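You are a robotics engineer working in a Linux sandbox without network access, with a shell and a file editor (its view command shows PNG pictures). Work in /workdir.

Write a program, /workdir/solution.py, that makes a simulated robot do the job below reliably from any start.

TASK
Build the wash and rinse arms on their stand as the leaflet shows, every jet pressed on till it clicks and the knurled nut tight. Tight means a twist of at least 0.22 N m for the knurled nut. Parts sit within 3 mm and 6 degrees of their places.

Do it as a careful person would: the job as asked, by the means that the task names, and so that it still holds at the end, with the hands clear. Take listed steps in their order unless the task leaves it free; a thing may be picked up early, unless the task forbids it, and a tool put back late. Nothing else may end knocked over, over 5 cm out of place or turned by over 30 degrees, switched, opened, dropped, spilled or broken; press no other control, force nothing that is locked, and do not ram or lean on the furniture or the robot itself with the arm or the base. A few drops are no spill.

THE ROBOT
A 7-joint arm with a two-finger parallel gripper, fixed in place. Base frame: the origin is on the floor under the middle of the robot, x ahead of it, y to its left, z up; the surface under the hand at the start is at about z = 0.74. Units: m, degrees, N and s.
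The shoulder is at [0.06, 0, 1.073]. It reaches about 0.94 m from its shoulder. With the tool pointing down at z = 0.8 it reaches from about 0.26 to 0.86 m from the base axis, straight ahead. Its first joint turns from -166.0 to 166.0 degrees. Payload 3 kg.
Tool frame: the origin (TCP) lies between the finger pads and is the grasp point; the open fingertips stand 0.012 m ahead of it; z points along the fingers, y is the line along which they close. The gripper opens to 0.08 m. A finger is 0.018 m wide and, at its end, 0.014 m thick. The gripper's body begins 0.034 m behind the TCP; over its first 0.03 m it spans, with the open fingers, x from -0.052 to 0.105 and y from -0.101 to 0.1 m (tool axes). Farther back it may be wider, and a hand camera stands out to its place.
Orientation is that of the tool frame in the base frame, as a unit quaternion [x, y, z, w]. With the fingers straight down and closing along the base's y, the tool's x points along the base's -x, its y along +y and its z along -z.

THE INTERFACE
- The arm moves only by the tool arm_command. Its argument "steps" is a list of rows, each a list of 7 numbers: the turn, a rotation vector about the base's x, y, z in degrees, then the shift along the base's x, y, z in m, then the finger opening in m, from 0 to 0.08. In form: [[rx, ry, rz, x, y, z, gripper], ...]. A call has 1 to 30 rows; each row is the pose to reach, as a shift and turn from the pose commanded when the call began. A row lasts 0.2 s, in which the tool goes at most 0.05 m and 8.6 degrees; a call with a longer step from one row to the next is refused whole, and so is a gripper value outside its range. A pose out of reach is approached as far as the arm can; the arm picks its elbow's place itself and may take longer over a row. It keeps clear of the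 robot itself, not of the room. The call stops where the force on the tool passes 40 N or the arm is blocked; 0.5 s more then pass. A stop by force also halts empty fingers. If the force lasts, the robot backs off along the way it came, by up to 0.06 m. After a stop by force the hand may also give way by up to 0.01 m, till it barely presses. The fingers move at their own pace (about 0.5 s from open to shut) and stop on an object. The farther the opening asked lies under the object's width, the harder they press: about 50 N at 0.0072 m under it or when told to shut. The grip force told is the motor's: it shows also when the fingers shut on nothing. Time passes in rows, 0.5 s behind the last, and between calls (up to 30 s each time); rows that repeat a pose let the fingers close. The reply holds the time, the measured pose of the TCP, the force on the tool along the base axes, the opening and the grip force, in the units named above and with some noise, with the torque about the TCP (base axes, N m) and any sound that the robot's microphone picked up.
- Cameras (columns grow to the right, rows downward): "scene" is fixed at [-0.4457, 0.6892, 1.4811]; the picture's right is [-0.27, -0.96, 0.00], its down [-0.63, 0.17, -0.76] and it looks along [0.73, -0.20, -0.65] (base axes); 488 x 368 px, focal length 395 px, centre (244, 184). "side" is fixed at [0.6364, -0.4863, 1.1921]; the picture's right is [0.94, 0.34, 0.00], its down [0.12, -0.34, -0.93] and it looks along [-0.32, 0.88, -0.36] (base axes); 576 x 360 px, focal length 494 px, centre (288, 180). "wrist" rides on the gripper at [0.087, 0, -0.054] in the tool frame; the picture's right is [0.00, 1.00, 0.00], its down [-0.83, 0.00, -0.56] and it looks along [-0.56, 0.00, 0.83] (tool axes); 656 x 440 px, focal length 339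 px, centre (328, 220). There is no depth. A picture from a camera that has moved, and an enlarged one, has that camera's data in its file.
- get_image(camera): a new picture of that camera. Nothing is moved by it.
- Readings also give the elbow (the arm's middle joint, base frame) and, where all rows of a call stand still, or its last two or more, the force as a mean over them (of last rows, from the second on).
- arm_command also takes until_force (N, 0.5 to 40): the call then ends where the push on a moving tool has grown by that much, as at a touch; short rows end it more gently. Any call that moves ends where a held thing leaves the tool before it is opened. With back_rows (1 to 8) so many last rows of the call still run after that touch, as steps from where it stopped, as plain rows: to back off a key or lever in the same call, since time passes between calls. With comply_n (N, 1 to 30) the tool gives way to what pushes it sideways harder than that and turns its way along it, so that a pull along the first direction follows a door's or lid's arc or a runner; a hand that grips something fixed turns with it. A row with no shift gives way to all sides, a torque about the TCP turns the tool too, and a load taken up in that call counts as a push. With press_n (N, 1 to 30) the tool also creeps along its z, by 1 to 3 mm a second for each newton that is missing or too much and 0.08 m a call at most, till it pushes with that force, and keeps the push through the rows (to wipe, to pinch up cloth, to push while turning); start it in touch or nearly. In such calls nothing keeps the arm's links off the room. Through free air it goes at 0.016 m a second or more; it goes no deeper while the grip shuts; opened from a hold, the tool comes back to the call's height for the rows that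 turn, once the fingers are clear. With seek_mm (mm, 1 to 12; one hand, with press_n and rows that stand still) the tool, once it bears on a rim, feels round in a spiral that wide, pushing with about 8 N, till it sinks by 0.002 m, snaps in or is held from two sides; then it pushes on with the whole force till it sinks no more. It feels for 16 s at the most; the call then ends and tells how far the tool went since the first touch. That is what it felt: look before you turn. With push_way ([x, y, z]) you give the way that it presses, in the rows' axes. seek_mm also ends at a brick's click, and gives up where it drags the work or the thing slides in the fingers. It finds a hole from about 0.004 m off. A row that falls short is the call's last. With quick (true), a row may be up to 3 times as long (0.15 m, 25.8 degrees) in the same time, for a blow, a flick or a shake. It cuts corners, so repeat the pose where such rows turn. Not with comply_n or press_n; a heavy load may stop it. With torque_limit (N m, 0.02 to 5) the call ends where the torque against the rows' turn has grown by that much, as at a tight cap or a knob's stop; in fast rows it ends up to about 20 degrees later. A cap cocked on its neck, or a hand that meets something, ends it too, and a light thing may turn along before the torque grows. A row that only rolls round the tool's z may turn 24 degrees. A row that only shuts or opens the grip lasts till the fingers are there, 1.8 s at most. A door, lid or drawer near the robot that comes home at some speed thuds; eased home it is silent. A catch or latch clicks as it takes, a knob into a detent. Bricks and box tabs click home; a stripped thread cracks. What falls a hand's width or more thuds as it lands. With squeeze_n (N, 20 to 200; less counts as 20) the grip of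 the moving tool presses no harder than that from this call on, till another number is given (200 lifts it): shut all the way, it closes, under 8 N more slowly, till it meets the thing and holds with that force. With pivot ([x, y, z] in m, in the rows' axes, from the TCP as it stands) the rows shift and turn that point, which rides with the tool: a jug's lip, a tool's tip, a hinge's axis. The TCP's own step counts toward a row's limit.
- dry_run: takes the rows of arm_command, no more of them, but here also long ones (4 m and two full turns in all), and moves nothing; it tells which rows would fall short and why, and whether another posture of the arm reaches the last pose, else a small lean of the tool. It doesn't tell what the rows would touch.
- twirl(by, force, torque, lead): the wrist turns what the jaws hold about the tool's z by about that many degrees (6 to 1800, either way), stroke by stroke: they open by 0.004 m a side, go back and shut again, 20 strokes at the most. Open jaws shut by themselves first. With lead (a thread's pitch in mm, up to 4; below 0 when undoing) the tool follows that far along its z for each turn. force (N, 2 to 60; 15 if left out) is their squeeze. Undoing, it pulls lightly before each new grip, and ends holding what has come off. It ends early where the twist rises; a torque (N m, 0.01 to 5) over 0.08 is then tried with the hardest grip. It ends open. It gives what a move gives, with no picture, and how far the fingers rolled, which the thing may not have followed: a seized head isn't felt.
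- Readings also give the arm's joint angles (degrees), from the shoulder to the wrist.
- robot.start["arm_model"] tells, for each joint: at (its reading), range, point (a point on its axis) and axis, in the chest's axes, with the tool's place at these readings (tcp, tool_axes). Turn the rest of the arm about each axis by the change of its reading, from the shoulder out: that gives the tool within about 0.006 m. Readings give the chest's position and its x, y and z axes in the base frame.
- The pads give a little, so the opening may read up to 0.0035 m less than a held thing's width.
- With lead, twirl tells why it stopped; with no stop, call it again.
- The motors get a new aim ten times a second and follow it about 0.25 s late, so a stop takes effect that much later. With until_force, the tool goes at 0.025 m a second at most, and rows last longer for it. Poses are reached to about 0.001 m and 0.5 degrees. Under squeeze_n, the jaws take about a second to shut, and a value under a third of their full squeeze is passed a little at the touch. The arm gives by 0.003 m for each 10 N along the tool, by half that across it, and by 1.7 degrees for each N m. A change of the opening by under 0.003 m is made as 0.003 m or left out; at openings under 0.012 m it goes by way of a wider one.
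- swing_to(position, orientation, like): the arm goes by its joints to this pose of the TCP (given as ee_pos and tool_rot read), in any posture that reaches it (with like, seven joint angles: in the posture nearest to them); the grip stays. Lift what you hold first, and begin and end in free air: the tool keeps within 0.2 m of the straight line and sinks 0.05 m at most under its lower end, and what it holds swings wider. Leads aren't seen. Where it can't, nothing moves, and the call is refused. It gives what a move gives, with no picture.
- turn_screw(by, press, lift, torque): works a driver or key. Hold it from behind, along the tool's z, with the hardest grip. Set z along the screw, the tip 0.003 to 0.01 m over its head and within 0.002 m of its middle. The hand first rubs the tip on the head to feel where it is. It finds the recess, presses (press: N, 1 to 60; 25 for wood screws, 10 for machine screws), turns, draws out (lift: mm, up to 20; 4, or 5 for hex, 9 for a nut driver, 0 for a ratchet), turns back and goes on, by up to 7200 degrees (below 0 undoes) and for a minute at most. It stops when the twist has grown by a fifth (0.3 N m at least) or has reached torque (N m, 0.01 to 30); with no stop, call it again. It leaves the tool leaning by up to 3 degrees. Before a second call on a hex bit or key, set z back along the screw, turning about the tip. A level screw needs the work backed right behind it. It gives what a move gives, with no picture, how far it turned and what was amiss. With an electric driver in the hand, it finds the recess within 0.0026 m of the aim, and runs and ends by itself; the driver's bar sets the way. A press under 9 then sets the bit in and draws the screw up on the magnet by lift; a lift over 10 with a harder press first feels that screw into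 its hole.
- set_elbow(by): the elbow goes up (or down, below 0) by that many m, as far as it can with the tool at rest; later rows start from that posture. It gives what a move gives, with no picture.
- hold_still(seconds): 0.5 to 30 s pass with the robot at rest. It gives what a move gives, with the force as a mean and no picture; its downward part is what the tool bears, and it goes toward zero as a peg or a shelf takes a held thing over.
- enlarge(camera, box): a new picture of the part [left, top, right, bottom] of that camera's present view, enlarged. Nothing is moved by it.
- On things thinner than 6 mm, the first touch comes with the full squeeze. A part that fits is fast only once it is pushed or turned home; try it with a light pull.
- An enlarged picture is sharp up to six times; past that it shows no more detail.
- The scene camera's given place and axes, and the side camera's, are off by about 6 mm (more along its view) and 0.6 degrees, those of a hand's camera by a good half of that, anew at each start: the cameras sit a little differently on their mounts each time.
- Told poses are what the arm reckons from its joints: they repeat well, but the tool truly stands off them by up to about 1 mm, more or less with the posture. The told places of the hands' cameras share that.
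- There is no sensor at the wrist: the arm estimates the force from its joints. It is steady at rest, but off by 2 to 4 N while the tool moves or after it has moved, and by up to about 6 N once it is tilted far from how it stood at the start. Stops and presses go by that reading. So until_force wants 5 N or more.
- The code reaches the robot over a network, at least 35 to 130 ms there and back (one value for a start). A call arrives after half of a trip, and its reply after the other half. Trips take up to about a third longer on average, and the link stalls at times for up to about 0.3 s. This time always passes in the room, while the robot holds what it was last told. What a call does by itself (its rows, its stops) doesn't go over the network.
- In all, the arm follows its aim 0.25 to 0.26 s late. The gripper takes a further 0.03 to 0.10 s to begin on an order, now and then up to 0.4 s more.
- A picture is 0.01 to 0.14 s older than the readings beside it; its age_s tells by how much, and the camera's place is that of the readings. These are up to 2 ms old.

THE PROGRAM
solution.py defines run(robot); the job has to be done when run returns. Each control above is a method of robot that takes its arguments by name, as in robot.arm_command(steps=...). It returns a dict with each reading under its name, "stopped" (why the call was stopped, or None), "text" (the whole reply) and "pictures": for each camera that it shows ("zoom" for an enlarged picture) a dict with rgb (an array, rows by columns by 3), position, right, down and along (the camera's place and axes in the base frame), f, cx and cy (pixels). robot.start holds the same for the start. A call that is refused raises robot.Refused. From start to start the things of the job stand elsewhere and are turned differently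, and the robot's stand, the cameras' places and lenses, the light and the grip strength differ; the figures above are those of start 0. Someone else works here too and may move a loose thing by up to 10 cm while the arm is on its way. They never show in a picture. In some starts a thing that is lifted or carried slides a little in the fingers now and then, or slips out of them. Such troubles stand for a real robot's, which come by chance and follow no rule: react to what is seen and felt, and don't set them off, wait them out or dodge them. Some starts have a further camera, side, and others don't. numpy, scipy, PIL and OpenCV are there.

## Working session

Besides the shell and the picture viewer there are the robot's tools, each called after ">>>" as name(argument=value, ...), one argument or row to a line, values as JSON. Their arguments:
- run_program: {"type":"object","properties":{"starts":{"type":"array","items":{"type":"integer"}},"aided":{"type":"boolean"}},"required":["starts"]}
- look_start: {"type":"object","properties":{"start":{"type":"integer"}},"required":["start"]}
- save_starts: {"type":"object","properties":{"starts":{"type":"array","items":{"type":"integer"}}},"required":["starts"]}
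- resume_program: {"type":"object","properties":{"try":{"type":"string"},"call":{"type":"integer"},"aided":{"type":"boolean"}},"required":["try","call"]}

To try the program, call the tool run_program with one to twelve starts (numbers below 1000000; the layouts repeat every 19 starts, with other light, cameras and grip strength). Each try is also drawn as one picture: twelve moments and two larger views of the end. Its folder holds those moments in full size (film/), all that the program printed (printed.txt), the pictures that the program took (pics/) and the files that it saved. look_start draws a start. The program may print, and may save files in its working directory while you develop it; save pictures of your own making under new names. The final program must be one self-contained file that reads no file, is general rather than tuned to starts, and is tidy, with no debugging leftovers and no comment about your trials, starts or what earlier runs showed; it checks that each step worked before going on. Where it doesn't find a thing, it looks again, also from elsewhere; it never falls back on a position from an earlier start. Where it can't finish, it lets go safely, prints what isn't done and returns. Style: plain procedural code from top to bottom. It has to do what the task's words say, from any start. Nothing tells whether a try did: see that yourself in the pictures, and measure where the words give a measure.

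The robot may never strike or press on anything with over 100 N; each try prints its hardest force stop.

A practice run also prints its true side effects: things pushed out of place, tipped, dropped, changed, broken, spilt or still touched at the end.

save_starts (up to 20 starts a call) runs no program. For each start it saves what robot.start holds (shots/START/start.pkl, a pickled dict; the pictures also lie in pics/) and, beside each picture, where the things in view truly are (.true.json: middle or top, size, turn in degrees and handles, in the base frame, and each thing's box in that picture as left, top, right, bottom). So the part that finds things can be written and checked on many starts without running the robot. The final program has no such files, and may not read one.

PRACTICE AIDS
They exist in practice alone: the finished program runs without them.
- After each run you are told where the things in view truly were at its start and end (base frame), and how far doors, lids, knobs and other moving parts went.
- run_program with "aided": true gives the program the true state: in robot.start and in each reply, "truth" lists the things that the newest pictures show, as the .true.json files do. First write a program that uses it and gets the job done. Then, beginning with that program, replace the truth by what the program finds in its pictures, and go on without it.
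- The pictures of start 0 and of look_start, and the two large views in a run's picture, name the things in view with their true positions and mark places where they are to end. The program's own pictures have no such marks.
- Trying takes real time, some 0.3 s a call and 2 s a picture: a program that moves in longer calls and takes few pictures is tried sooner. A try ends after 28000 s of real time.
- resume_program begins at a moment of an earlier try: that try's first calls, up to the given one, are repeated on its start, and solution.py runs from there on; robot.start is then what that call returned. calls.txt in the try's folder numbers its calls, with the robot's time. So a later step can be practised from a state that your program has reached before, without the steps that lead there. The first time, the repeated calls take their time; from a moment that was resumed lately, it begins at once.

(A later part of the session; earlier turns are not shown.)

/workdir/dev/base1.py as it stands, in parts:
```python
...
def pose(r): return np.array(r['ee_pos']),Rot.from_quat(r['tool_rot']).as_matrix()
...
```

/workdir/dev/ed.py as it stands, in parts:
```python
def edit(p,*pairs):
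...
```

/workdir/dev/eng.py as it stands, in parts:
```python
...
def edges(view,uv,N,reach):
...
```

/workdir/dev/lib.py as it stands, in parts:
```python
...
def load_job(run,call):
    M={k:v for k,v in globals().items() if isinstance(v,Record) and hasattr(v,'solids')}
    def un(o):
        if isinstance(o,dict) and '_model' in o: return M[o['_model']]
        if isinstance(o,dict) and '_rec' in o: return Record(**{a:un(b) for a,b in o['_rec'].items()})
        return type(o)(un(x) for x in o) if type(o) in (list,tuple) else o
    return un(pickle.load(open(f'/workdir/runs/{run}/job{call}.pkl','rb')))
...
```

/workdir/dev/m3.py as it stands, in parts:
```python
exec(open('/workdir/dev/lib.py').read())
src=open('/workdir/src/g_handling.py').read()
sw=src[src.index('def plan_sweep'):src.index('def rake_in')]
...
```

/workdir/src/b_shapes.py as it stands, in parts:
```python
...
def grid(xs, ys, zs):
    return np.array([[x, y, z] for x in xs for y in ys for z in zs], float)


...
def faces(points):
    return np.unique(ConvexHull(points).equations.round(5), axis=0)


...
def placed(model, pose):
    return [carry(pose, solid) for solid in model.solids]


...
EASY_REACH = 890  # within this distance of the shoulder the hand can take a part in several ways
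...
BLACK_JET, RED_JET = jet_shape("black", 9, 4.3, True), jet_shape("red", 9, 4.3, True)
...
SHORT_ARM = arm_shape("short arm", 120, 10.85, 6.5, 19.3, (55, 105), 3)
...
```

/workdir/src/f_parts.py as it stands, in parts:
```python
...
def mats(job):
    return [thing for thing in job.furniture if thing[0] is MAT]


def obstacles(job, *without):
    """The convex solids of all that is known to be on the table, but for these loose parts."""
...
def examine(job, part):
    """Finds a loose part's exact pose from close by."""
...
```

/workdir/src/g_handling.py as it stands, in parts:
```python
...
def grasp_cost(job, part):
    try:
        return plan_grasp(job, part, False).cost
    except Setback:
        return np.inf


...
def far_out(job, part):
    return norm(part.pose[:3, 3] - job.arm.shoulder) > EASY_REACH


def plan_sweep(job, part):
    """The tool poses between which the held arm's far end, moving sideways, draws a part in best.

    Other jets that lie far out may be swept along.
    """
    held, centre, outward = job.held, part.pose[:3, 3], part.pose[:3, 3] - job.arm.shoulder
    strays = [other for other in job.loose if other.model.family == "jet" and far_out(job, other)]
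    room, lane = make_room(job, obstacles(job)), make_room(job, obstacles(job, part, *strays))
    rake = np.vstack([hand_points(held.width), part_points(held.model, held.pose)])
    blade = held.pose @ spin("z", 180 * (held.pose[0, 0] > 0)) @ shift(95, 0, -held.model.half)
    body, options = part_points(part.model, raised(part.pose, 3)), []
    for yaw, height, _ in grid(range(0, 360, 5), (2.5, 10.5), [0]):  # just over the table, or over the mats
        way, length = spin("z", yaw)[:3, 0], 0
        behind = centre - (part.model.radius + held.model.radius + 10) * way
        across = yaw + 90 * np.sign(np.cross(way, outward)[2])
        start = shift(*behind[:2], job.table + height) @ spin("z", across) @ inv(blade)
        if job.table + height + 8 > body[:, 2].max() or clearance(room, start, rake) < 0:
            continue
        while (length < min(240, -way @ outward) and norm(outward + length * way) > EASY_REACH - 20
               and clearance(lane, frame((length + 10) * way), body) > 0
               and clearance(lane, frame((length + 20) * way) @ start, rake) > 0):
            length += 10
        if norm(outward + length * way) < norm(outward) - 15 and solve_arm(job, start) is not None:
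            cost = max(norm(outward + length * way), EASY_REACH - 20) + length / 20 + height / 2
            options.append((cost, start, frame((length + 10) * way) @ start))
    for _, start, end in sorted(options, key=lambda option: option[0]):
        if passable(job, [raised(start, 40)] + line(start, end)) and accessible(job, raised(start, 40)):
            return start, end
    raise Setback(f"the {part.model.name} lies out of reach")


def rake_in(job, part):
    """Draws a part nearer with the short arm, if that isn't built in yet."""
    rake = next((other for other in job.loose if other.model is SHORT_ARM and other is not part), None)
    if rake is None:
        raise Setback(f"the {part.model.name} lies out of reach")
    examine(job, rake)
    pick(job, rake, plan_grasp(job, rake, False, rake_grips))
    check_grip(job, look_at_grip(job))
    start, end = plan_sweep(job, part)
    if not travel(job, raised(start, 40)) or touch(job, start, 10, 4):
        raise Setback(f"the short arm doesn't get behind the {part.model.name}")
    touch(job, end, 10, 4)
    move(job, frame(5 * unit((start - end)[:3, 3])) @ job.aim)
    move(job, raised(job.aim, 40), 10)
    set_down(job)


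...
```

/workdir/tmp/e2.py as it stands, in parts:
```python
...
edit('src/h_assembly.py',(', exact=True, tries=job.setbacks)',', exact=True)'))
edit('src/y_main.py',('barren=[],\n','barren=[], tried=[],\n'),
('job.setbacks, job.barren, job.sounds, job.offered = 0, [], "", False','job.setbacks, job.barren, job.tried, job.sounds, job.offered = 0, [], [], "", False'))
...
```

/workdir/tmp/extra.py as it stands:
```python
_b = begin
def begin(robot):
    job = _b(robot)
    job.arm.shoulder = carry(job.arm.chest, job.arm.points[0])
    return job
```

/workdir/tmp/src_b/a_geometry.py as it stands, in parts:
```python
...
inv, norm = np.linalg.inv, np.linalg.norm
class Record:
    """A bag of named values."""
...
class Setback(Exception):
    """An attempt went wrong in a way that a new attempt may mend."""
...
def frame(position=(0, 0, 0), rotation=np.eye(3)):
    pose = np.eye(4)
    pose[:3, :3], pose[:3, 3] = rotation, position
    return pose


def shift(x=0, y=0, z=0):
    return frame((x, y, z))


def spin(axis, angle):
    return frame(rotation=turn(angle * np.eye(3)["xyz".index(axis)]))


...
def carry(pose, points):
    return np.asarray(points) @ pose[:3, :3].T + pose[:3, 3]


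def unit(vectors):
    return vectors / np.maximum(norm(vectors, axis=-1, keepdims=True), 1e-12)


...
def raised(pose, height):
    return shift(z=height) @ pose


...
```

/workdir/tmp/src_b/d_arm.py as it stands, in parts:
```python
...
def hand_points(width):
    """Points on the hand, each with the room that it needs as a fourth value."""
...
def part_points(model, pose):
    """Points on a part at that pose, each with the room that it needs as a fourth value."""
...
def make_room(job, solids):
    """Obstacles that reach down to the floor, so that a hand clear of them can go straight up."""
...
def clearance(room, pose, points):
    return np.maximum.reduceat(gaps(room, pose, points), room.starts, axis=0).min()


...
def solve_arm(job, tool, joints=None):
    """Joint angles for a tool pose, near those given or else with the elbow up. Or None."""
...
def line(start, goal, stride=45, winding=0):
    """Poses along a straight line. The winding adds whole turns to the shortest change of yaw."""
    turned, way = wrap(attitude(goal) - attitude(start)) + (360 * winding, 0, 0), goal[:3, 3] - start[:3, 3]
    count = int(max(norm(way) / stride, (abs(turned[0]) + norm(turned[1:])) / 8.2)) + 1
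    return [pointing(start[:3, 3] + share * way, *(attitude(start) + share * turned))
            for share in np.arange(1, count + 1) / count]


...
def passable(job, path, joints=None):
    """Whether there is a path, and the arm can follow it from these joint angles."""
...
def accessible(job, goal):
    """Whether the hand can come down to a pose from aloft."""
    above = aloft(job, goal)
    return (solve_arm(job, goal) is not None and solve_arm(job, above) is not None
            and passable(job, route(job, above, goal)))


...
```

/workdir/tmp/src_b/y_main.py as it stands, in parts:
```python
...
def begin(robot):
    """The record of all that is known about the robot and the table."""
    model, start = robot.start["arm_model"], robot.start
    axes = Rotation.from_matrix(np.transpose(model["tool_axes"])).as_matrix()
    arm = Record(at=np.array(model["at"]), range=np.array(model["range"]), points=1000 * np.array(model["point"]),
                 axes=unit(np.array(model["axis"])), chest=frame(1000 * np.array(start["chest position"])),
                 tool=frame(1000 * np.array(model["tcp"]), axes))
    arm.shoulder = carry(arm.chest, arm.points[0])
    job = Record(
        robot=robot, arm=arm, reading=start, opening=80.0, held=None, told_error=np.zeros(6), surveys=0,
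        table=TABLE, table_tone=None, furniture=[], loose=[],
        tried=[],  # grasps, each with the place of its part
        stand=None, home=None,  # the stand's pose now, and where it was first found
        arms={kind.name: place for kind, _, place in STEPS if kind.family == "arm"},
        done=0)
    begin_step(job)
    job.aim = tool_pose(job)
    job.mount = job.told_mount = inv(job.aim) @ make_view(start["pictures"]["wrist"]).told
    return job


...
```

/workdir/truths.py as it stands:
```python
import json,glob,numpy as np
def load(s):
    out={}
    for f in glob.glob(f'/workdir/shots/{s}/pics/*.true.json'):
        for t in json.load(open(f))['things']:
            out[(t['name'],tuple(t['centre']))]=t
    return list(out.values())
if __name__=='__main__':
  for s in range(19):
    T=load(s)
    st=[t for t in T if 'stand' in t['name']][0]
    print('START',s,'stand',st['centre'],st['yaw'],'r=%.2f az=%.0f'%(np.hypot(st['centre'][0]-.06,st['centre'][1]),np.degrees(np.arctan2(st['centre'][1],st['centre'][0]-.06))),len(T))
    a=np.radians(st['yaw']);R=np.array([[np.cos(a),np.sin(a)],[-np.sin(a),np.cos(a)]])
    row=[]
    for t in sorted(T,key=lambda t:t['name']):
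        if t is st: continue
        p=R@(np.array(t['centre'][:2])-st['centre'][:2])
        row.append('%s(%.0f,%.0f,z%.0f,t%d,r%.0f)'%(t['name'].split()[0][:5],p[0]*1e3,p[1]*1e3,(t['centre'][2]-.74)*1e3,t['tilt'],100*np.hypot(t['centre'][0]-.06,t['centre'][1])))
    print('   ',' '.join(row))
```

```bash
cd /workdir; cut -c1-200 runs/044_start25/log.txt | head -60; cat dev/m5.py; cat dev/lib.py
```

```text
524   748 survey sho(347,14) red(-456,60) red(-230,226) blu(226,-97) blu(276,-21) blu(272,-105) blu(288,105) nut(272,31) bla(-566,72) was(-232,144) bus(208,85)
524   748 STEP 8 black jet [-113.     0.    17.5]
533   766  seated None d001
540   777  match black jet 2 False 0.78+0.06 [-569.2   71.9    8.9] lean 90 
543   782  match black jet 3 False 0.76+0.08 [-569.3   71.9    8.9] lean 90 
543   782 SETBACK the fingers can't get at the black jet
549   794  match short arm 2 False 0.57+0.57 [346.6  13.5  13.7] lean 0 
549   794  grasp cost 17 [ -3.8 -24.9   0.3] [-89.3  -0.   52.6] open 39 True  7 cpu 0.3
558   810  picked sc 0.49 [-3.   0.8  0.2  0.   0.6 -0.1] w 21.5
560   810  grip 0.56/0.56 [-0.6  0.5 -0.1 -0.3  0.4 -0.1] d002
560   810  sweep [-369.1   90.2   26.5] [-384.  -159.4   26.5] [-95.3 -25.    0.1] bar [-472.6   96.5   17.1] cpu 3.3
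566   832    < arm_command thud, thud  z26.6 [1.7, 2.5, 0.6] 
571   841  grip 0.32/0.44 [ 2.7 -0.4  2.1 -0.2  1.1  0.4] d003
571   841  set down [-242.8 -126.7   26.1] [-95.3 -26.   -0. ] lean 1 cpu 0.2
573   846  release z25.9 [1.4, -0.5, 3.2] [  8.  42.  33. 128.  18.  -1. -72.]
575   850 SETBACK the black jet had to be raked in
580   856   swing False [ 14.   1.  30. 116.  -1.  63. -41.] to [ 14.   1.  30. 116.  -1.  63. -41.]
581   859   swing True [ 14.   1.  30. 116.  -1.  63. -41.] to [ 92.  -9.   4. 124.   1.  74.  -1.]
583   864   swing True [ 92.  -9.   4. 124.   1.  74.  -1.] to [ 64. -15.   1. 129.   0.  73.  -0.]
584   864 stand found [602.8 153.1 739.9] 0.56
587   869   track True 0.49 2 [ 1.9 -0.9 -0.2  0.   0.  -0. ]
603   893 survey sho(-342,-120) red(-230,226) red(-462,-174) blu(226,-96) blu(278,-20) blu(272,-104) blu(288,106) nut(272,32) bla(212,80) was(-234,144) bus(-170,-2)
603   893 STEP 8 black jet [-113.     0.    17.5]
612   911  seated None d004
619   924  match black jet 2 False 0.21+0.02 [209.   91.6  25.4] lean 72 d005
619   924  match black jet 2 True 0.21+0.02 [209.   91.6  25.4] lean 72 d006
622   932  match black jet 3 False 0.19+0.03 [208.1  86.4  24.8] lean 154 d007
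622   932  match black jet 3 True 0.19+0.03 [208.1  86.4  24.8] lean 154 d008
622   932 SETBACK no black jet lies where one was seen
641   968   swing True [-13.   2.  52. 116.  -2.  63.  70.] to [-13.  10.   0. 104.  -0.  66.  30.]
647   976 survey sho(-342,-120) red(-230,226) red(-462,-174) blu(276,-20) blu(272,-104) blu(226,-96) blu(288,106) nut(272,32) bla(-170,-0) was(-234,142) bus(208,88)
647   976 STEP 8 black jet [-113.     0.    17.5]
656   994  seated None d009
664  1007  match black jet 2 False 0.19+0.06 [-171.6   -2.8   10.7] lean 131 d010
664  1007  match black jet 2 True 0.27+0.10 [-171.4   -8.8   10.5] lean 130 d011
667  1014  match black jet 3 False 0.21+0.01 [-177.7  -10.1    8.8] lean 133 d012
667  1014  match black jet 3 True 0.23+0.02 [-170.1   -7.4   10.7] lean 125 d013
667  1014   travel False [-157.4    0.5   97.4] [94.4 15.  -0. ] [  -6.   44.   40.  103.  -37.   47. -122.] cpu 0.1
670  1030   swing True [ -31.    2.   62.  116.   -2.   63. -143.] to [ 28.  10.   4. 104.  -1.  66.  97.]
673  1032  match black jet 4 False 0.21+0.03 [-177.1   -2.5    9.7] lean 88 d014
673  1032  match black jet 4 True 0.21+0.02 [-171.3   -8.8   10.4] lean 132 d015
676  1044  match black jet 5 False 0.18+0.00 [-171.7   -1.3    9.2] lean 111 d016
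676  1044  match black jet 5 True 0.12+0.02 [-170.7   -6.2   13.4] lean 84 d017
676  1044 SETBACK no black jet lies where one was seen
697  1082 survey sho(-342,-120) red(-462,-174) red(-230,226) blu(272,-105) blu(226,-96) blu(276,-21) blu(288,105) nut(272,31) bla(537,395) was(-232,144) bus(208,86)
697  1082 STEP 8 black jet [-113.     0.    17.5]
706  1099  seated None d018
713  1113  match black jet 2 False 0.25+0.02 [539.3 391.9   9.5] lean 110 d019
713  1113  match black jet 2 True 0.25+0.00 [544.3 404.4  11.5] lean 92 d020
713  1113 SETBACK no black jet lies where one was seen
718  1125   swing False [-29.   1.   4. 116.   0.  63. -12.] to [-29.   1.   4. 116.   0.  63. -12.]
719  1130   swing True [-29.   1.   4. 116.   0.  63. -12.] to [ 92.  -9.   3. 124.   1.  74.  -1.]
721  1135   swing True [ 92.  -9.   3. 124.   1.  74.  -1.] to [ 64. -14.   2. 129.   0.  74.  -0.]
722  1135 stand found [602.6 152.3 739.8] 0.52
725  1140   track True 0.50 2 [ 2.  -0.  -0.   0.   0.   0.4]
741  1163 survey sho(-342,-120) red(-462,-174) red(-230,224) blu(226,-96) blu(276,-21) blu(272,-105) blu(288,105) nut(272,31) was(-234,144) bus(208,88)
741  1163 STEP 8 black jet [-113.     0.    17.5]
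750  1180  seated None d021
750  1180 SETBACK no black jet is in sight
773  1215 survey sho(-342,-120) red(-230,226) red(-462,-174) blu(278,-21) blu(226,-97) blu(272,-105) blu(288,105) nut(272,31) bla(360,-237) was(-234,142) bus(208,87)
exec(open('/workdir/dev/lib.py').read())
for run,call,model in (('029_start25',503,BLACK_JET),('040_start2025',442,RED_JET)):
    job=load_job(run,call); job.arm.shoulder=carry(job.arm.chest,job.arm.points[0]); job.reading={'joint angles':[50,10,0,105,0,60,0]}
    part=[p for p in job.loose if p.model is model][0]; part.exact=True
    job.loose=[p for p in job.loose if p.model is not SHORT_ARM]
    job.held=Record(model=SHORT_ARM,pose=inv(shift(100)@spin('y',25)@spin('x',180)@shift(z=-7.5)),width=21)
    rel=lambda p:(inv(job.stand)@p)[:3,3]
    for k in range(3):
        t=time.time()
        try: a,b=plan_sweep(job,part)
        except Setback as e: print(e); break
        s=(b-a)[:3,3]; part.pose=frame(s-10*unit(s))@part.pose
        print(run,rel(a),rel(b)-rel(a),rel(a@job.held.pose)[2].round(1),rel(part.pose),'%.0f'%norm(part.pose[:3,3]-job.arm.shoulder),'%.1fs'%(time.time()-t))
        if not far_out(job,part): break
import glob,pickle,sys,time,json
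sys.path.insert(0,'/workdir')
for _f in sorted(glob.glob('/workdir/src/[a-y]*.py')):
    exec(compile(open(_f).read(),_f,'exec'),globals())
import truths
from types import SimpleNamespace
np.set_printoptions(suppress=True,precision=2,linewidth=200)
STARTS=[0,1,3,4,6,7,8,9,12,14,16,18]
def load_survey(s):
    log=pickle.load(open(f'/workdir/runs/012_start{s}/survey.pkl','rb'))
    job=SimpleNamespace(arm=log['arm'],table=740.0,told_error=np.zeros(6),mount=log['mount'],told_mount=log['mount'])
    return job,log
def flat(groups): return [v for g in groups for v in g]
def draw(view,items,scale=1,others=()):
    im=cv2.resize(view.rgb[:,:,::-1].copy(),None,fx=scale,fy=scale,interpolation=cv2.INTER_CUBIC)
    for k,(m,p) in enumerate(items):
        P,N=outline(m,p,view,4/scale,others)
        for u in project(view,P)*scale:
            cv2.circle(im,(int(u[0]*8-4),int(u[1]*8-4)),5,[(0,255,255),(255,0,255),(0,255,0),(255,255,0)][k%4],-1,cv2.LINE_AA,3)
    return im
def sheet(path,ims,cols):
    h=max(i.shape[0] for i in ims);w=max(i.shape[1] for i in ims)
    g=[]
    for i in ims:
        c=np.zeros((h,w,3),np.uint8);c[:i.shape[0],:i.shape[1]]=i if i.ndim==3 else i[...,None];g.append(c)
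    while len(g)%cols: g.append(np.zeros_like(g[0]))
    cv2.imwrite(path,np.vstack([np.hstack(g[k:k+cols]) for k in range(0,len(g),cols)]))
def load_cal(s): return pickle.load(open(f'/workdir/tmp/cal{s}.pkl','rb'))
def start_views(s):
    st=pickle.load(open(f'/workdir/shots/{s}/start.pkl','rb'))
    return {k:make_view(p) for k,p in st['pictures'].items()}
def tune(build,D,cases,steps,reaches,slack,verbose=True):
    """cases: list of [pose,views]; coordinate search on the mean fit score"""
    D=dict(D)
    def ev(D,keep=False):
        m=build(**D); t=0
        for c in cases:
            f=fit(m,c[0],c[1],reaches,slack); t+=f.score
            if keep: c[0]=f.pose
        return t/len(cases)
    for scale in (1,.5):
        for k,st in steps.items():
            xs=D[k]+st*scale*np.arange(-2,3); ys=np.array([ev({**D,k:x}) for x in xs])
            i=ys.argmax(); D[k]=float(xs[i])
            if 0<i<4: D[k]+=float(st*scale*.5*(ys[i-1]-ys[i+1])/(ys[i-1]-2*ys[i]+ys[i+1]))
            ev(D,True)
            if verbose: print(k,round(D[k],2),ys.round(3))
    return D
MODELS={m.name:m for m in (WASHER,BUSH,NUT,BLACK_JET,RED_JET,BLUE_JET,LONG_ARM,SHORT_ARM)}
def load_close(s,run='013'):
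    log=pickle.load(open(f'/workdir/runs/{run}_start{s}/close.pkl','rb'))
    job=Record(**log['job'],built=[],barren=[],loose=[]); job.furniture=list(zip((LEAFLET,MAT,MAT),log['furniture']))
    return job,log
def load_job(run,call):
    M={k:v for k,v in globals().items() if isinstance(v,Record) and hasattr(v,'solids')}
    def un(o):
        if isinstance(o,dict) and '_model' in o: return M[o['_model']]
        if isinstance(o,dict) and '_rec' in o: return Record(**{a:un(b) for a,b in o['_rec'].items()})
        return type(o)(un(x) for x in o) if type(o) in (list,tuple) else o
    return un(pickle.load(open(f'/workdir/runs/{run}/job{call}.pkl','rb')))
def load_views(job,run,first,last,width=50):
    """wrist views taken by calls first..last, in groups"""
    from PIL import Image
    calls=[l.split() for l in open(f'/workdir/runs/{run}/calls.txt') if l[0].isdigit()]
    nums=[(int(c[0]),c[3]) for c in calls if c[3] in('get_image','enlarge')]
    out=[]
    files=sorted((f for f in glob.glob(f'/workdir/runs/{run}/pics/*.json') if '/000_' not in f),key=lambda f:int(f.split('/')[-1].split('_')[0]))
    for f,(n,kind) in zip(files[::-1][::-1],nums[len(nums)-len(files):]):
        if first<=n<=last:
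            if 'scene' in f or 'side' in f: continue
            p=json.load(open(f)); p['rgb']=np.array(Image.open(glob.glob(f[:-4]+'[pj][np]g')[0]).convert('RGB'))
            v=make_view(p); v.width=width; v.call=n; place_view(job,v)
            if kind=='enlarge' and out: out[-1].append(v)
            else: out.append([v])
    return out
```

```bash
cd /workdir; cat src/b_shapes.py; ls runs/044_start25/film
```

```text
# ---------------------------------------------------------------- models

def ring(radius, z, x=0, corners=32):
    angles = np.arange(corners) * 2 * np.pi / corners
    return np.c_[x + radius * np.cos(angles), radius * np.sin(angles), np.full(corners, z)]


def lathe(profile, x=0, corners=32):
    return np.vstack([ring(radius, z, x, corners) for radius, z in profile])


def grid(xs, ys, zs):
    return np.array([[x, y, z] for x in xs for y in ys for z in zs], float)


def thinned(solid):
    """A solid with fewer corners, if it has many."""
    return solid[::1 + len(solid) // 60]


def faces(points):
    return np.unique(ConvexHull(points).equations.round(5), axis=0)


def shape(solids, lines=(), floor=-np.inf, **facts):
    """Convex solids, and closed lines that show from above (1), from below (-1) or always (0).

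    Outlines under the floor are not looked for.
    """
    return Record(solids=solids, faces=[faces(solid) for solid in solids], lines=lines, floor=floor, **facts)


def placed(model, pose):
    return [carry(pose, solid) for solid in model.solids]


def stand_shape():
    solids = [grid((-144.5, 144.5), (-24.65, 24.65), (-12, 12)),
              grid((-24.65, 24.65), (-119.6, 119.6), (-12, 12)),
              lathe([(19.9, 12), (19.9, 28.6), (18.5, 30)]),
              lathe([(4.95, 30), (4.95, 101.6)]), lathe([(4, 101.6), (4, 104)])]
    for end in (1, -1):
        low, tall = end * np.array([127.05, 134.3]), end * np.array([76.13, 83.85])
        solids += [grid(low, (-20.85, 20.85), (12, 34.7)), grid((-15.6, 15.6), tall, (12, 72.9))]
        for side in (1, -1):
            solids.append(np.array([[x, side * y, z] for x in low for y, z in
                                    ((17, 34.7), (17, 39.75), (20.95, 44.6), (20.95, 34.7))]))
            solids.append(np.array([[side * x, y, z] for y in tall for x, z in
                                    ((12, 72.9), (12, 77.9), (16.1, 82.6), (16.1, 72.9))]))
    return shape([solid - (0, 0, 0.5) for solid in solids], floor=11.4)


def finger_marks(width):
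    """The edges of the pads, in the tool frame."""
    lines = []
    for side in (1, -1):
        for ends in ([(8.7, 9.43, -5), (8.7, 9.43, 10)], [(8.5, 2, 10.15), (8.5, 8, 10.15)],
                     [(-7, 8.01, -5.65), (7, 8.01, -5.65)]):
            lines.append(((np.array(ends) + [0, width / 2, 0]) * [1, side, 1], 0))
    return shape([], lines)


def round_shape(name, colour, profile, rings, **facts):
    """A turned part, with its origin in its middle.

    Its rests are the leans at which it can lie, and its depth is how far ahead of the TCP it is held.
    """
    radii, heights = np.transpose(profile)
    flank = heights[radii == radii.max()]
    return shape([lathe(profile)], [(ring(radius, z), side) for radius, z, side in rings], name=name,
                 tint=TINTS[colour], radius=radii.max(), half=heights.max(), flank=flank, **facts)


def jet_shape(colour, radius, socket, creased):
    rings = [(radius, -9.5, -1), (socket, -9.5, -1), (3.5, 9.5, 1), (1.55, 9.5, 1)]
    if creased:
        rings.append((radius, 3.4, 0))
    return round_shape(colour + " jet", colour, [(radius, -9.5), (radius, 3.4), (3.5, 9.5)], rings,
                       family="jet", rests=(0, 90, 127, 180), depth=7.5)


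def collar_shape(name, colour, radius, half, chamfer, **facts):
    profile = [(radius - 0.45, -half), (radius, 0.45 - half), (radius, half - 0.45), (radius - 0.45, half)]
    rings = [(r, side * z, side) for r, z in (profile[-1], (5.5, half - chamfer)) for side in (1, -1)]
    return round_shape(name, colour, profile, rings, family="collar", **facts)


def nut_shape():
    rings = [(16.7, 8, 1), (5.4, 7.2, 1), (16.7, -3, -1), (11, -8, -1), (5.4, -7.2, -1)]
    return round_shape("nut", "brass", [(11, -8), (17, -2.7), (17, 7.6), (16.7, 8)], rings,
                       family="nut", rests=(0, 20, 90, 180), depth=4)


def arm_shape(name, length, side, half, hub, nipples, stub):
    """A bar with rounded edges, a hub and nipples.

    Its rim is its outline from above. Its single nipple is given in the frame of the jet that goes on it.
    """
    bar = [grid((-length, length), (3 - side - y, side - 3 + y), (3 - half - z, half - 3 + z))
           for y, z in ((3, 0), (2.6, 1.5), (1.5, 2.6), (0, 3))]
    solids = [np.vstack(bar), lathe([(hub, -half), (hub, half - 0.5), (hub - 0.5, half)])]
    rings = [ring(hub - 0.5, half), ring(7, half), ring(5.5, half - 1.5)]
    for x in np.r_[nipples, np.negative(nipples)]:
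        solids.append(lathe([(stub, half), (stub, half + 7.1), (stub - 0.9, half + 8)], x, 16))
        rings.append(ring(stub - 0.9, half + 8, x, 16))
    neck = np.arcsin((side - 0.7) / hub)
    arc = hub * np.exp(1j * np.linspace(neck, np.pi - neck, 9))
    edge = np.vstack([[length, side - 0.7], np.c_[arc.real, arc.imag], [-length, side - 0.7]])
    tip = [(stub, -2.4), (stub - 0.9, -1.5)]
    nipple = shape([lathe([(stub, -9.5)] + tip)], [(ring(*corner), 1) for corner in tip], floor=-9)
    return shape(solids, [(loop, 1) for loop in rings], floor=0, name=name, family="arm", radius=side + 0.5,
                 half=half, hub=hub, flank=(3 - half, half - 3), depth=7.5, nipple=nipple,
                 rim=np.c_[np.vstack([edge, -edge]), np.full(2 * len(edge), half)])


# Brightness, red less green and blue less green, as logarithms against the table; then their spread.
TINTS = {"red": ((-0.9, 1.0, -0.05), (0.6, 0.35, 0.3)), "blue": ((-0.35, -0.45, 0.55), (0.6, 0.25, 0.2)),
         "brass": ((-0.1, 0.2, -0.75), (0.7, 0.18, 0.28)), "black": ((-1.4, -0.05, 0), (0.5, 0.25, 0.2)),
         "white": ((0.7, 0, -0.03), (0.25, 0.12, 0.12)), "grey": ((-0.45, 0, 0.03), (0.55, 0.12, 0.12))}

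TABLE = 740  # about; the calibration measures it
SPINDLE_TOP = 103.7
UPRIGHT = 555  # how far out the hand is aloft when the upper arm stands upright and can untwist
ELBOW_ROOM = 255  # within this distance of the spindle the built arms may be in the hand's way
EASY_REACH = 890  # within this distance of the shoulder the hand can take a part in several ways
PRESS = 36  # N, the most that a jet gets at first
TORQUE = 0.32  # N m, for the nut
SLANT = 25  # how far off its axis a part may be held when it's put on
ATTEMPTS = 10  # for each step
# Where to try a bore that doesn't go on at once: along and across the wrist camera's line of sight.
OFFSETS = ((0, 0), (1.1, 0), (-1.1, 0), (0, 1), (0, -1), (2.2, 0), (-2.2, 0), (1.3, 1.3), (-1.3, -1.3),
           (1.3, -1.3), (-1.3, 1.3), (0, 2.2), (0, -2.2))

STAND = stand_shape()
MAT = shape([grid((-99.3, 99.3), (-169.2, 169.2), (-12, 8))], floor=7.9)
MAT_BERTH = shape([grid((-101, 101), (-171, 171), (-12, 8))])  # allows for the error in a mat's measured place
LEAFLET = shape([carry(shift(z=5.5) @ spin("x", -29.6), grid((-210.5, 210.5), (0, 3), (0, 297)))])
PEDESTAL = shape([lathe([(10, -10), (10, -2.5)])])  # under a washer, in the washer's frame
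WASHER = collar_shape("washer", "white", 18, 2.5, 0.9, rests=(0, 20), depth=6)
BUSH = collar_shape("bush", "grey", 13, 11, 1.45, rests=(0, 25, 90), depth=8)
NUT = nut_shape()
BLACK_JET, RED_JET = jet_shape("black", 9, 4.3, True), jet_shape("red", 9, 4.3, True)
BLUE_JET = jet_shape("blue", 7.75, 3.3, False)
LONG_ARM = arm_shape("long arm", 160, 15.1, 8, 23.85, (47, 80, 113, 148), 4)
SHORT_ARM = arm_shape("short arm", 120, 10.85, 6.5, 19.3, (55, 105), 3)

# The leaflet's steps: each part, the arm that carries it (None for the stand) and its place on that.
STEPS = ([(WASHER, None, shift(z=32.5)), (LONG_ARM, None, shift(z=43))]
         + [(BLACK_JET, LONG_ARM, shift(x, 0, 17.5)) for x in (47, 80, 113, -47, -80, -113)]
         + [(RED_JET, LONG_ARM, shift(x, 0, 17.5)) for x in (148, -148)]
         + [(BUSH, None, shift(z=62)), (SHORT_ARM, None, shift(z=79.5) @ spin("z", 90))]
         + [(BLUE_JET, SHORT_ARM, shift(x, 0, 16)) for x in (55, 105, -55, -105)]
         + [(WASHER, None, shift(z=88.5)), (NUT, None, shift(z=99))])
00_720s.png
01_758s.png
02_846s.png
03_893s.png
04_940s.png
05_990s.png
06_1099s.png
07_1158s.png
08_1225s.png
09_1291s.png
10_1436s.png
11_1511s.png
```

```bash
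cd /workdir; cat dev/ed.py; python3 - <<'P'
import sys; sys.path.insert(0,'dev')
s=open('src/g_handling.py').read()
a=s.index('def plan_sweep'); b=s.index('def rake_in')
new='''def plan_sweep(job, part):
    """The tool poses between which the held arm's far end, moving sideways, draws a part in best.

    Other jets that lie far out may be swept along. A sweep ends well within the outline of all that
    stands on the table, and so away from the table's edges.
    """
    held, centre, outward = job.held, part.pose[:3, 3], part.pose[:3, 3] - job.arm.shoulder
    strays = [other for other in job.loose if other.model.family == "jet" and far_out(job, other)]
    room, lane = make_room(job, obstacles(job)), make_room(job, obstacles(job, part, *strays))
    bounds = faces(np.vstack(obstacles(job))[:, :2])
    rake = np.vstack([hand_points(held.width), part_points(held.model, held.pose)])
    blade = held.pose @ spin("z", 180 * (held.pose[0, 0] > 0)) @ shift(95, 0, -held.model.half)
    body, options = part_points(part.model, raised(part.pose, 3)), []
    for yaw, height, _ in grid(range(0, 360, 5), (2.5, 10.5), [0]):  # just over the table, or over the mats
        way = spin("z", yaw)[:3, 0]
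        behind = centre - (part.model.radius + held.model.radius + 10) * way
        across = yaw + 90 * np.sign(np.cross(way, outward)[2])
        start = shift(*behind[:2], job.table + height) @ spin("z", across) @ inv(blade)
        if (job.table + height + 8 > body[:, 2].max() or clearance(room, start, rake) < 0
                or solve_arm(job, start) is None):
            continue
        for length in range(10, 200, 10):
            end, left = frame((length + 10) * way) @ start, norm(outward + length * way)
            if clearance(lane, frame(length * way), body) < 0 or clearance(lane, end, rake) < 0:
                break
            tips = np.c_[[(centre + length * way)[:2], end[:2, 3]], (1, 1)]
            if left < norm(outward) - 15 and np.max(tips @ bounds.T) < -15:
                options.append((max(left, EASY_REACH - 20) + length / 20 + height / 2, start, end))
    for _, start, end in sorted(options, key=lambda option: option[0]):
        if passable(job, [raised(start, 40)] + line(start, end)) and accessible(job, raised(start, 40)):
            return start, end
    raise Setback(f"the {part.model.name} lies out of reach")


'''
open('src/g_handling.py','w').write(s[:a]+new+s[b:])
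P
python3 dev/m5.py
cat > tmp/plot_job.py <<'P'
exec(open('/workdir/dev/lib.py').read())
ims=[]
for run,call in (('029_start25',503),('040_start2025',442)):
    job=load_job(run,call); job.arm.shoulder=carry(job.arm.chest,job.arm.points[0])
    im=np.full((700,900,3),255,np.uint8)
    P=lambda p:(np.c_[450+0.6*carry(inv(job.stand),p)[:,0],300-0.6*carry(inv(job.stand),p)[:,1]]).astype(np.int32)
    for s in obstacles(job): cv2.polylines(im,[cv2.convexHull(P(s))],True,(0,0,0))
    cv2.polylines(im,[cv2.convexHull(P(np.vstack(obstacles(job))))],True,(0,0,255))
    for r in (870,890,940):
        rr=np.sqrt(r*r-(job.arm.shoulder[2]-749)**2)
        cv2.circle(im,tuple(int(v) for v in P(job.arm.shoulder[None])[0]),int(rr*0.6),(0,160,0))
    ims.append(im)
cv2.imwrite('/workdir/tmp/plot.png',np.hstack(ims))
P
python3 tmp/plot_job.py
```

```text
def edit(p,*pairs):
    p='/workdir/'+p; s=open(p).read()
    for a,b in pairs:
        if isinstance(a,tuple):
            i=s.index(a[0]); j=s.index(a[1],i) if a[1] else len(s); s=s[:i]+b+s[j:]
        else:
            assert a in s,(p,a); s=s.replace(a,b)
    open(p,'w').write(s)
029_start25 [-553.64 -129.96   23.81] [166.51  34.28  -0.  ] 17.0 [-407.15  102.52    9.51] 921 2.7s
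the black jet lies out of reach
040_start2025 [-474.51  -67.11   24.06] [79.75  6.34 -0.  ] 17.3 [-390.19  138.39    9.77] 958 2.4s
the red jet lies out of reach
```

View /workdir/tmp/plot.png

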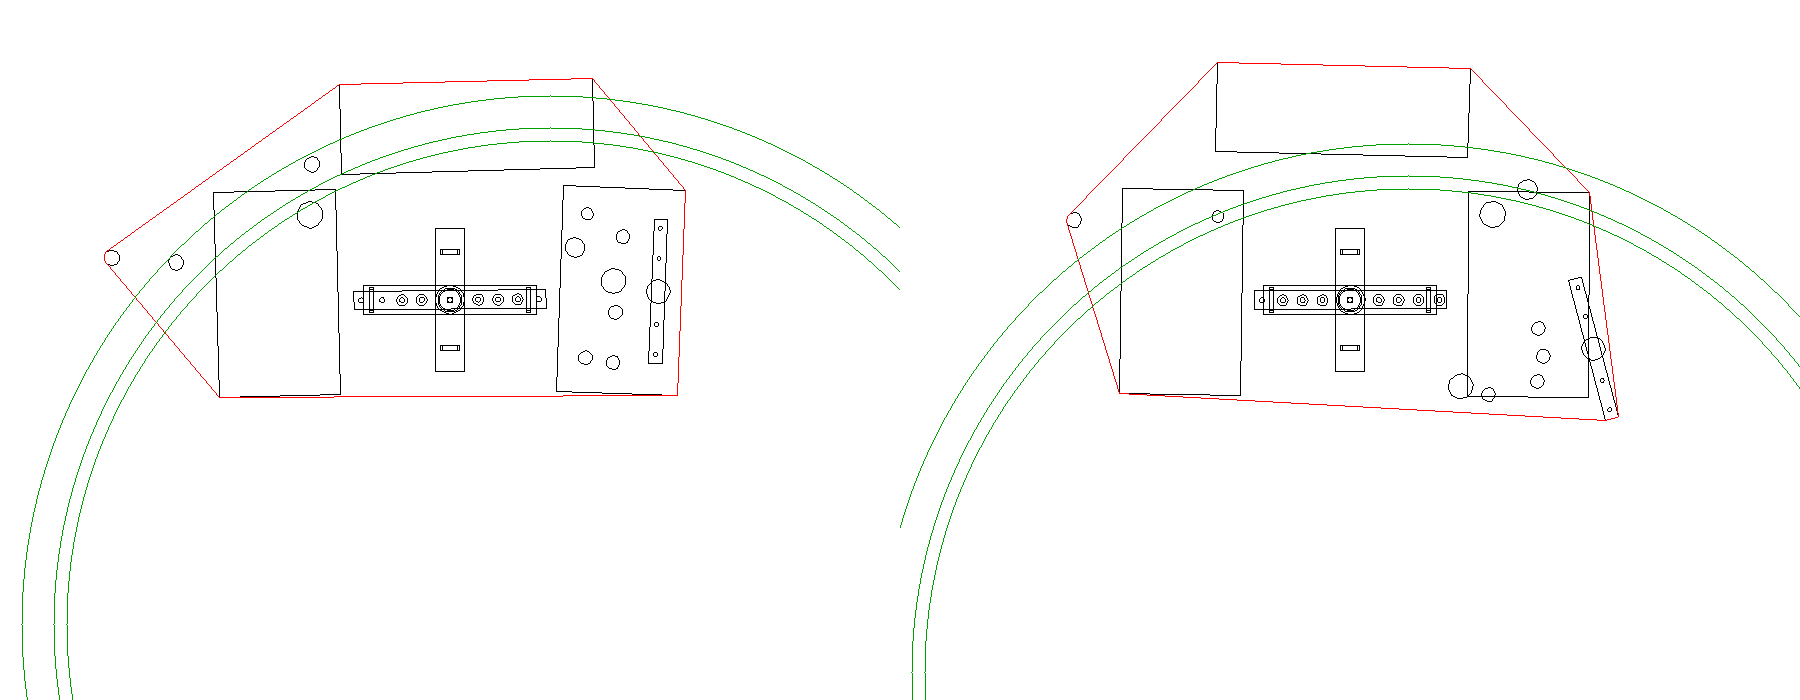

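```bash
cd /workdir; python3 - <<'P'
import sys; sys.path.insert(0,'dev')
from ed import edit
edit('src/g_handling.py',
('''    Other jets that lie far out may be swept along. A sweep ends well within the outline of all that
    stands on the table, and so away from the table's edges.
''','''    Other jets that lie far out may be swept along. A sweep ends well within the rectangle round all
    that stands on the table, and so away from the table's edges.
'''),
('''    bounds = faces(np.vstack(obstacles(job))[:, :2])
''','''    spread = carry(inv(job.home), np.vstack(obstacles(job)))[:, :2]
    low, high = spread.min(0) + (20, 70), spread.max(0) - (20, 70)
'''),
('''            tips = np.c_[[(centre + length * way)[:2], end[:2, 3]], (1, 1)]
            if left < norm(outward) - 15 and np.max(tips @ bounds.T) < -15:
''','''            spot = carry(inv(job.home), centre + length * way)[:2]
            if left < norm(outward) - 15 and np.all((low < spot) & (spot < high)):
'''))
P
python3 dev/m5.py
```

```text
029_start25 [-553.64 -129.96   23.81] [166.51  34.28  -0.  ] 17.0 [-407.15  102.52    9.51] 921 3.4s
the black jet lies out of reach
040_start2025 [-509.02  -61.55   16.06] [79.64 -7.6  -0.  ] 9.3 [-390.29  126.19    9.77] 948 3.5s
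the red jet lies out of reach
```

```bash
cd /workdir; sed -i 's/low, high = spread.min(0) + (20, 70), spread.max(0) - (20, 70)/low, high = spread.min(0) + (0, 70), spread.max(0) - (0, 70)/' src/g_handling.py; python3 dev/m5.py; grep -h sweep runs/04[1-3]*/log.txt | cut -c1-200; grep -h -e "match red" runs/04[1-3]_start2025/log.txt | cut -c1-150
```

```text
029_start25 [-366.64  106.24   23.81] [   4.84 -169.93   -0.  ] 17.0 [-559.31  -89.67    9.51] 914 3.6s
029_start25 [-584.   -288.63   15.81] [69.97  1.99 -0.  ] 9.0 [-499.33  -87.97    9.51] 868 5.2s
040_start2025 [-509.02  -61.55   16.06] [79.64 -7.6  -0.  ] 9.3 [-390.29  126.19    9.77] 948 3.8s
the red jet lies out of reach
500   679  sweep [-513.   -56.4   20.8] [-433.3  -63.9   20.8] [-140.3  -24.6   -0.5] bar [-503.8   42.9    8.6] cpu 0.5
604   833  sweep [-218.7   38.8   25.6] [-362.9 -165.4   25.6] [-80.1  -9.8   0.3] bar [-302.    97.9   17. ] cpu 0.4
483   656  match red jet 2 False 0.83+0.38 [-464.6  134.6    9.9] lean 0 
518   712  match red jet 2 False 0.82+0.37 [-395.7  128.6    9.9] lean 0 
588   810  match red jet 2 False 0.71+0.30 [-397.2  127.9    9.7] lean 1 
625   873  match red jet 2 False 0.88+0.27 [-537.1  -67.8    9.8] lean 0 
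```

```bash
cd /workdir; cat > tmp/m6.py <<'P'
exec(open('/workdir/dev/lib.py').read())
src=open('/workdir/src/g_handling.py').read()
a=src.index('def plan_sweep'); b=src.index('def rake_in')
exec(src[a:b].replace("np.vstack(obstacles(job)))[:, :2]","np.vstack(obstacles(job)+job.old))[:, :2]").replace("range(10, 200, 10)","range(10, 250, 10)").replace("range(0, 360, 5)","range(0, 360, 3)"))
for run,call,model in (('029_start25',503,BLACK_JET),('040_start2025',442,RED_JET)):
    job=load_job(run,call); job.arm.shoulder=carry(job.arm.chest,job.arm.points[0]); job.reading={'joint angles':[50,10,0,105,0,60,0]}
    part=[p for p in job.loose if p.model is model][0]; part.exact=True
    job.old=obstacles(job)
    job.loose=[p for p in job.loose if p.model is not SHORT_ARM]
    job.held=Record(model=SHORT_ARM,pose=inv(shift(100)@spin('y',25)@spin('x',180)@shift(z=-7.5)),width=21)
    rel=lambda p:(inv(job.stand)@p)[:3,3]
    print([ (p.model.name,rel(p.pose)[:2].round()) for p in job.loose], rel(frame(job.arm.shoulder)))
    for k in range(4):
        t=time.time()
        try: a,b=plan_sweep(job,part)
        except Setback as e: print(e); break
        s=(b-a)[:3,3]; part.pose=frame(s-10*unit(s))@part.pose
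        print(run,rel(a),rel(b)-rel(a),rel(a@job.held.pose)[2].round(1),rel(part.pose),'%.0f'%norm(part.pose[:3,3]-job.arm.shoulder),'%.1fs'%(time.time()-t))
        if not far_out(job,part): break
P
python3 tmp/m6.py; ls runs/040_start2025/film runs/04[1-3]*/ -d
```

```text
[('red jet', array([-456.,   62.])), ('red jet', array([-230.,  226.])), ('blue jet', array([276., -20.])), ('blue jet', array([ 272., -104.])), ('blue jet', array([226., -96.])), ('blue jet', array([288., 106.])), ('nut', array([272.,  32.])), ('black jet', array([-564.,   70.])), ('washer', array([-234.,  142.])), ('bush', array([208.,  88.]))] [ 167.72 -540.    333.35]
029_start25 [-366.64  106.24   23.81] [   4.84 -169.93   -0.  ] 17.0 [-559.31  -89.67    9.51] 914 5.6s
029_start25 [-594.38 -287.06   15.81] [69.98 -1.67 -0.  ] 9.0 [-499.33  -91.11    9.51] 867 7.3s
[('red jet', array([-460.,  133.])), ('blue jet', array([ 313., -136.])), ('blue jet', array([322., -94.])), ('blue jet', array([314., -48.])), ('blue jet', array([ 231., -158.])), ('nut', array([ 185., -144.])), ('washer', array([238., 142.])), ('bush', array([296., 184.]))] [  96.8  -620.21  333.49]
040_start2025 [-512.4   -60.66   16.06] [79.49 -8.99 -0.  ] 9.3 [-390.41  124.98    9.77] 947 4.0s
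040_start2025 [-218.11   22.48   24.06] [ -82.61 -100.38   -0.  ] 17.3 [-466.67   32.32    9.77] 921 2.6s
040_start2025 [-558.18 -146.06   16.06] [ 75.89 -25.32  -0.  ] 9.3 [-400.27   10.16    9.77] 866 5.1s
runs/040_start2025/film
runs/041_start2025/
runs/042_start25/
runs/043_start25/
```

View /workdir/runs/040_start2025/film.png

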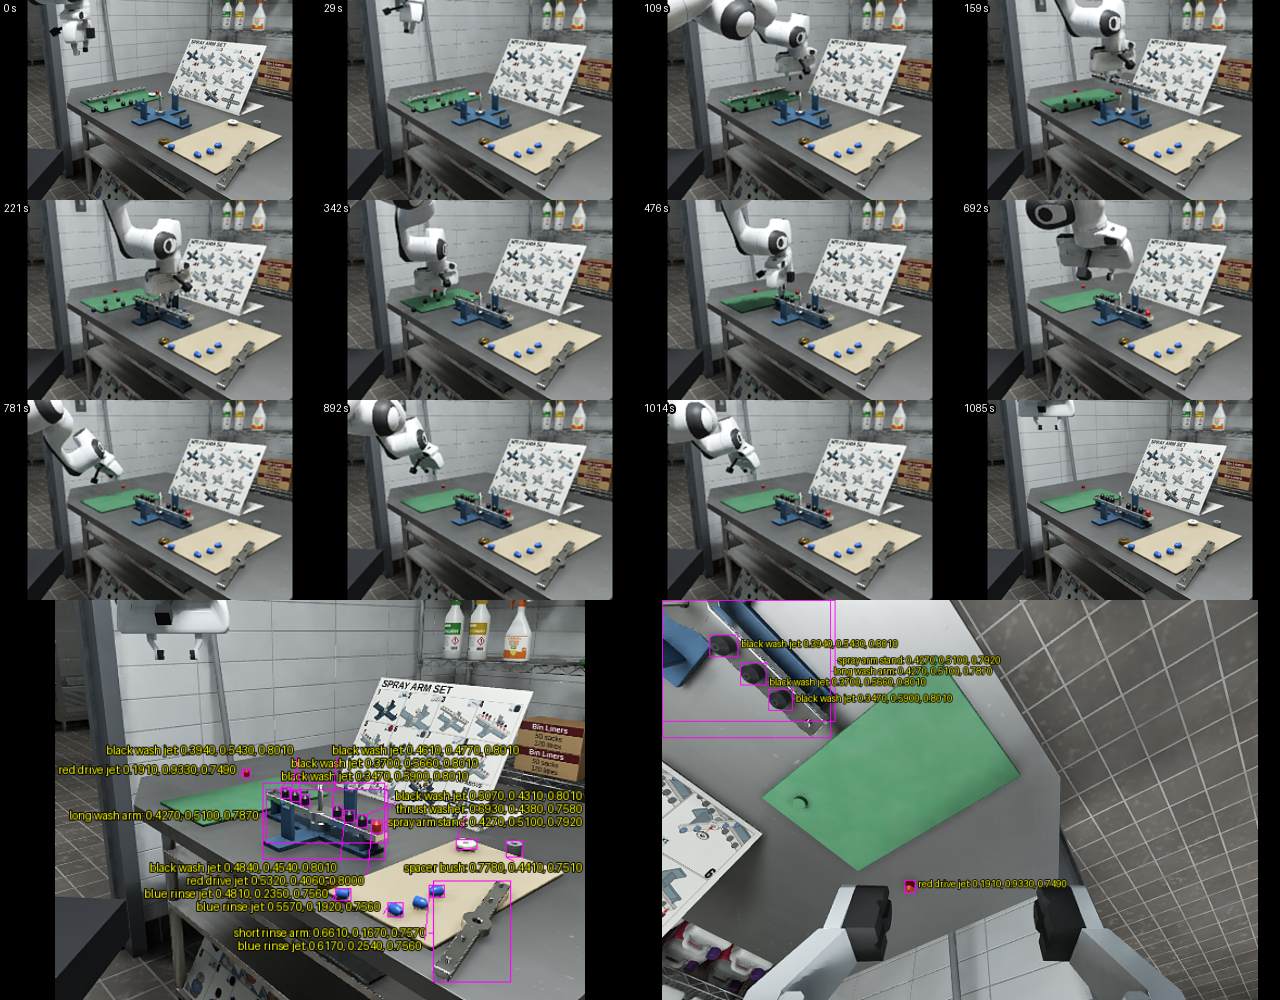

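```bash
cd /workdir; cat > tmp/m6.py <<'P'
exec(open('/workdir/dev/lib.py').read())
src=open('/workdir/src/g_handling.py').read()
a=src.index('def plan_sweep'); b=src.index('def rake_in')
s=src[a:b]
s=s.replace("    low, high = spread.min(0) + (0, 70), spread.max(0) - (0, 70)\n","    bounds = faces(np.vstack(obstacles(job)+job.old)[:, :2])\n")
s=s.replace("np.all((low < spot) & (spot < high))","np.max(bounds @ np.r_[(centre + length * way)[:2], 1]) < -M")
exec(s.replace("range(0, 360, 5)","range(0, 360, 3)"))
for M in (10,0):
  for run,call,model in (('029_start25',503,BLACK_JET),('040_start2025',442,RED_JET)):
    job=load_job(run,call); job.arm.shoulder=carry(job.arm.chest,job.arm.points[0]); job.reading={'joint angles':[50,10,0,105,0,60,0]}; job.tried=[]
    part=[p for p in job.loose if p.model is model][0]; part.exact=True
    job.old=obstacles(job)
    job.loose=[p for p in job.loose if p.model is not SHORT_ARM]
    held=Record(model=SHORT_ARM,pose=inv(shift(100)@spin('y',25)@spin('x',180)@shift(z=-7.5)),width=21)
    rel=lambda p:(inv(job.stand)@p)[:3,3]
    for k in range(4):
        t=time.time(); job.held=held
        try: a,b=plan_sweep(job,part)
        except Setback as e: print(e); break
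        s=(b-a)[:3,3]; part.pose=frame(s-10*unit(s))@part.pose
        job.held=None
        print(M,run,rel(a),rel(b)-rel(a),rel(a@held.pose)[2].round(1),rel(part.pose),'%.0f'%norm(part.pose[:3,3]-job.arm.shoulder),'%.1fs'%(time.time()-t), grasp_cost(job,part))
        if not far_out(job,part): break
P
python3 tmp/m6.py
```

```text
10 029_start25 [-557.13 -130.11   23.81] [167.08  31.37  -0.  ] 17.0 [-406.61   99.78    9.51] 919 4.5s 59.53425571139378
10 029_start25 [-225.9    12.97   23.81] [ -84.68 -123.81    0.  ] 17.0 [-485.64  -15.78    9.51] 898 2.5s 21.481838054271602
10 029_start25 [-560.99 -201.56   15.81] [ 48.65 -11.56  -0.  ] 9.0 [-446.73  -25.03    9.51] 865 5.2s 8.86702954571795
10 040_start2025 [-512.4   -60.66   16.06] [79.49 -8.99 -0.  ] 9.3 [-390.41  124.98    9.77] 947 4.6s 140.6306481112273
10 040_start2025 [-218.11   22.48   24.06] [-50.84 -61.77  -0.  ] 17.3 [-434.89   70.93    9.77] 930 4.1s 114.00096145032983
10 040_start2025 [-526.41 -107.45   16.06] [ 47.43 -15.83  -0.  ] 9.3 [-396.95   58.26    9.77] 899 6.7s 28.543696631540797
10 040_start2025 [-198.55   87.05   24.06] [ -0.4 -50.   -0. ] 17.3 [-397.27   18.27    9.77] 870 3.3s 9.940960612962293
0 029_start25 [-557.13 -130.11   23.81] [167.08  31.37  -0.  ] 17.0 [-406.61   99.78    9.51] 919 8.9s 59.53425571139378
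0 029_start25 [-225.9    12.97   23.81] [ -90.32 -132.07    0.  ] 17.0 [-491.29  -24.03    9.51] 897 2.9s 21.481838054271655
0 029_start25 [-566.63 -209.82   15.81] [ 48.65 -11.56  -0.  ] 9.0 [-452.37  -33.28    9.51] 864 10.4s 8.86702954571795
0 040_start2025 [-512.4   -60.66   16.06] [79.49 -8.99 -0.  ] 9.3 [-390.41  124.98    9.77] 947 4.8s 140.6306481112273
0 040_start2025 [-218.11   22.48   24.06] [-57.19 -69.49  -0.  ] 17.3 [-441.25   63.2     9.77] 928 2.7s 38.54297799919805
0 040_start2025 [-532.77 -115.17   16.06] [ 56.91 -18.99  -0.  ] 9.3 [-393.82   47.38    9.77] 889 4.8s 28.91869663154082
```

```bash
cd /workdir; python3 - <<'P'
import sys; sys.path.insert(0,'dev')
from ed import edit
edit('src/g_handling.py',
('''    Other jets that lie far out may be swept along. A sweep ends well within the rectangle round all
    that stands on the table, and so away from the table's edges.
''','''    Other jets that lie far out may be swept along. The part stays where there is sure to be table:
    between the mats and the places that parts were raked from.
'''),
('''    spread = carry(inv(job.home), np.vstack(obstacles(job)))[:, :2]
    low, high = spread.min(0) + (0, 70), spread.max(0) - (0, 70)
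''','''    bounds = faces(np.vstack([placed(*mat)[0] for mat in mats(job)] + job.raked)[:, :2])
'''),
('''            spot = carry(inv(job.home), centre + length * way)[:2]
            if left < norm(outward) - 15 and np.all((low < spot) & (spot < high)):
''','''            if left < norm(outward) - 15 and np.max(bounds @ np.r_[(centre + length * way)[:2], 1]) < -10:
'''),
('grid(range(0, 360, 5), (2.5, 10.5), [0])','grid(range(0, 360, 3), (2.5, 10.5), [0])'),
('''    examine(job, rake)
''','''    job.raked.append(np.vstack(placed(part.model, part.pose)))
    examine(job, rake)
'''))
edit('src/y_main.py',
('''        tried=[],  # grasps, each with the place of its part
''','''        tried=[],  # grasps, each with the place of its part
        raked=[],  # the points of parts as they lay out of reach
'''))
edit('dev/m5.py',("part.exact=True","part.exact=True; job.raked=[np.vstack(placed(part.model,part.pose))]"))
edit('tmp/extra.py',("    return job","    job.raked = []\n    return job"))
P
python3 dev/m5.py; ./resume.sh 029_start25 503 tmp/extra.py
```

```text
029_start25 [-557.13 -130.11   23.81] [167.08  31.37  -0.  ] 17.0 [-406.61   99.78    9.51] 919 7.2s
029_start25 [-225.9    12.97   23.81] [ -84.68 -123.81    0.  ] 17.0 [-485.64  -15.78    9.51] 898 4.1s
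029_start25 [-560.99 -201.56   15.81] [ 48.65 -11.56  -0.  ] 9.0 [-446.73  -25.03    9.51] 865 10.1s
040_start2025 [-512.4   -60.66   16.06] [79.49 -8.99 -0.  ] 9.3 [-390.41  124.98    9.77] 947 4.1s
040_start2025 [-218.11   22.48   24.06] [-50.84 -61.77  -0.  ] 17.3 [-434.89   70.93    9.77] 930 2.7s
040_start2025 [-526.41 -107.45   16.06] [ 47.43 -15.83  -0.  ] 9.3 [-396.95   58.26    9.77] 899 5.3s
1899 solution.py
```

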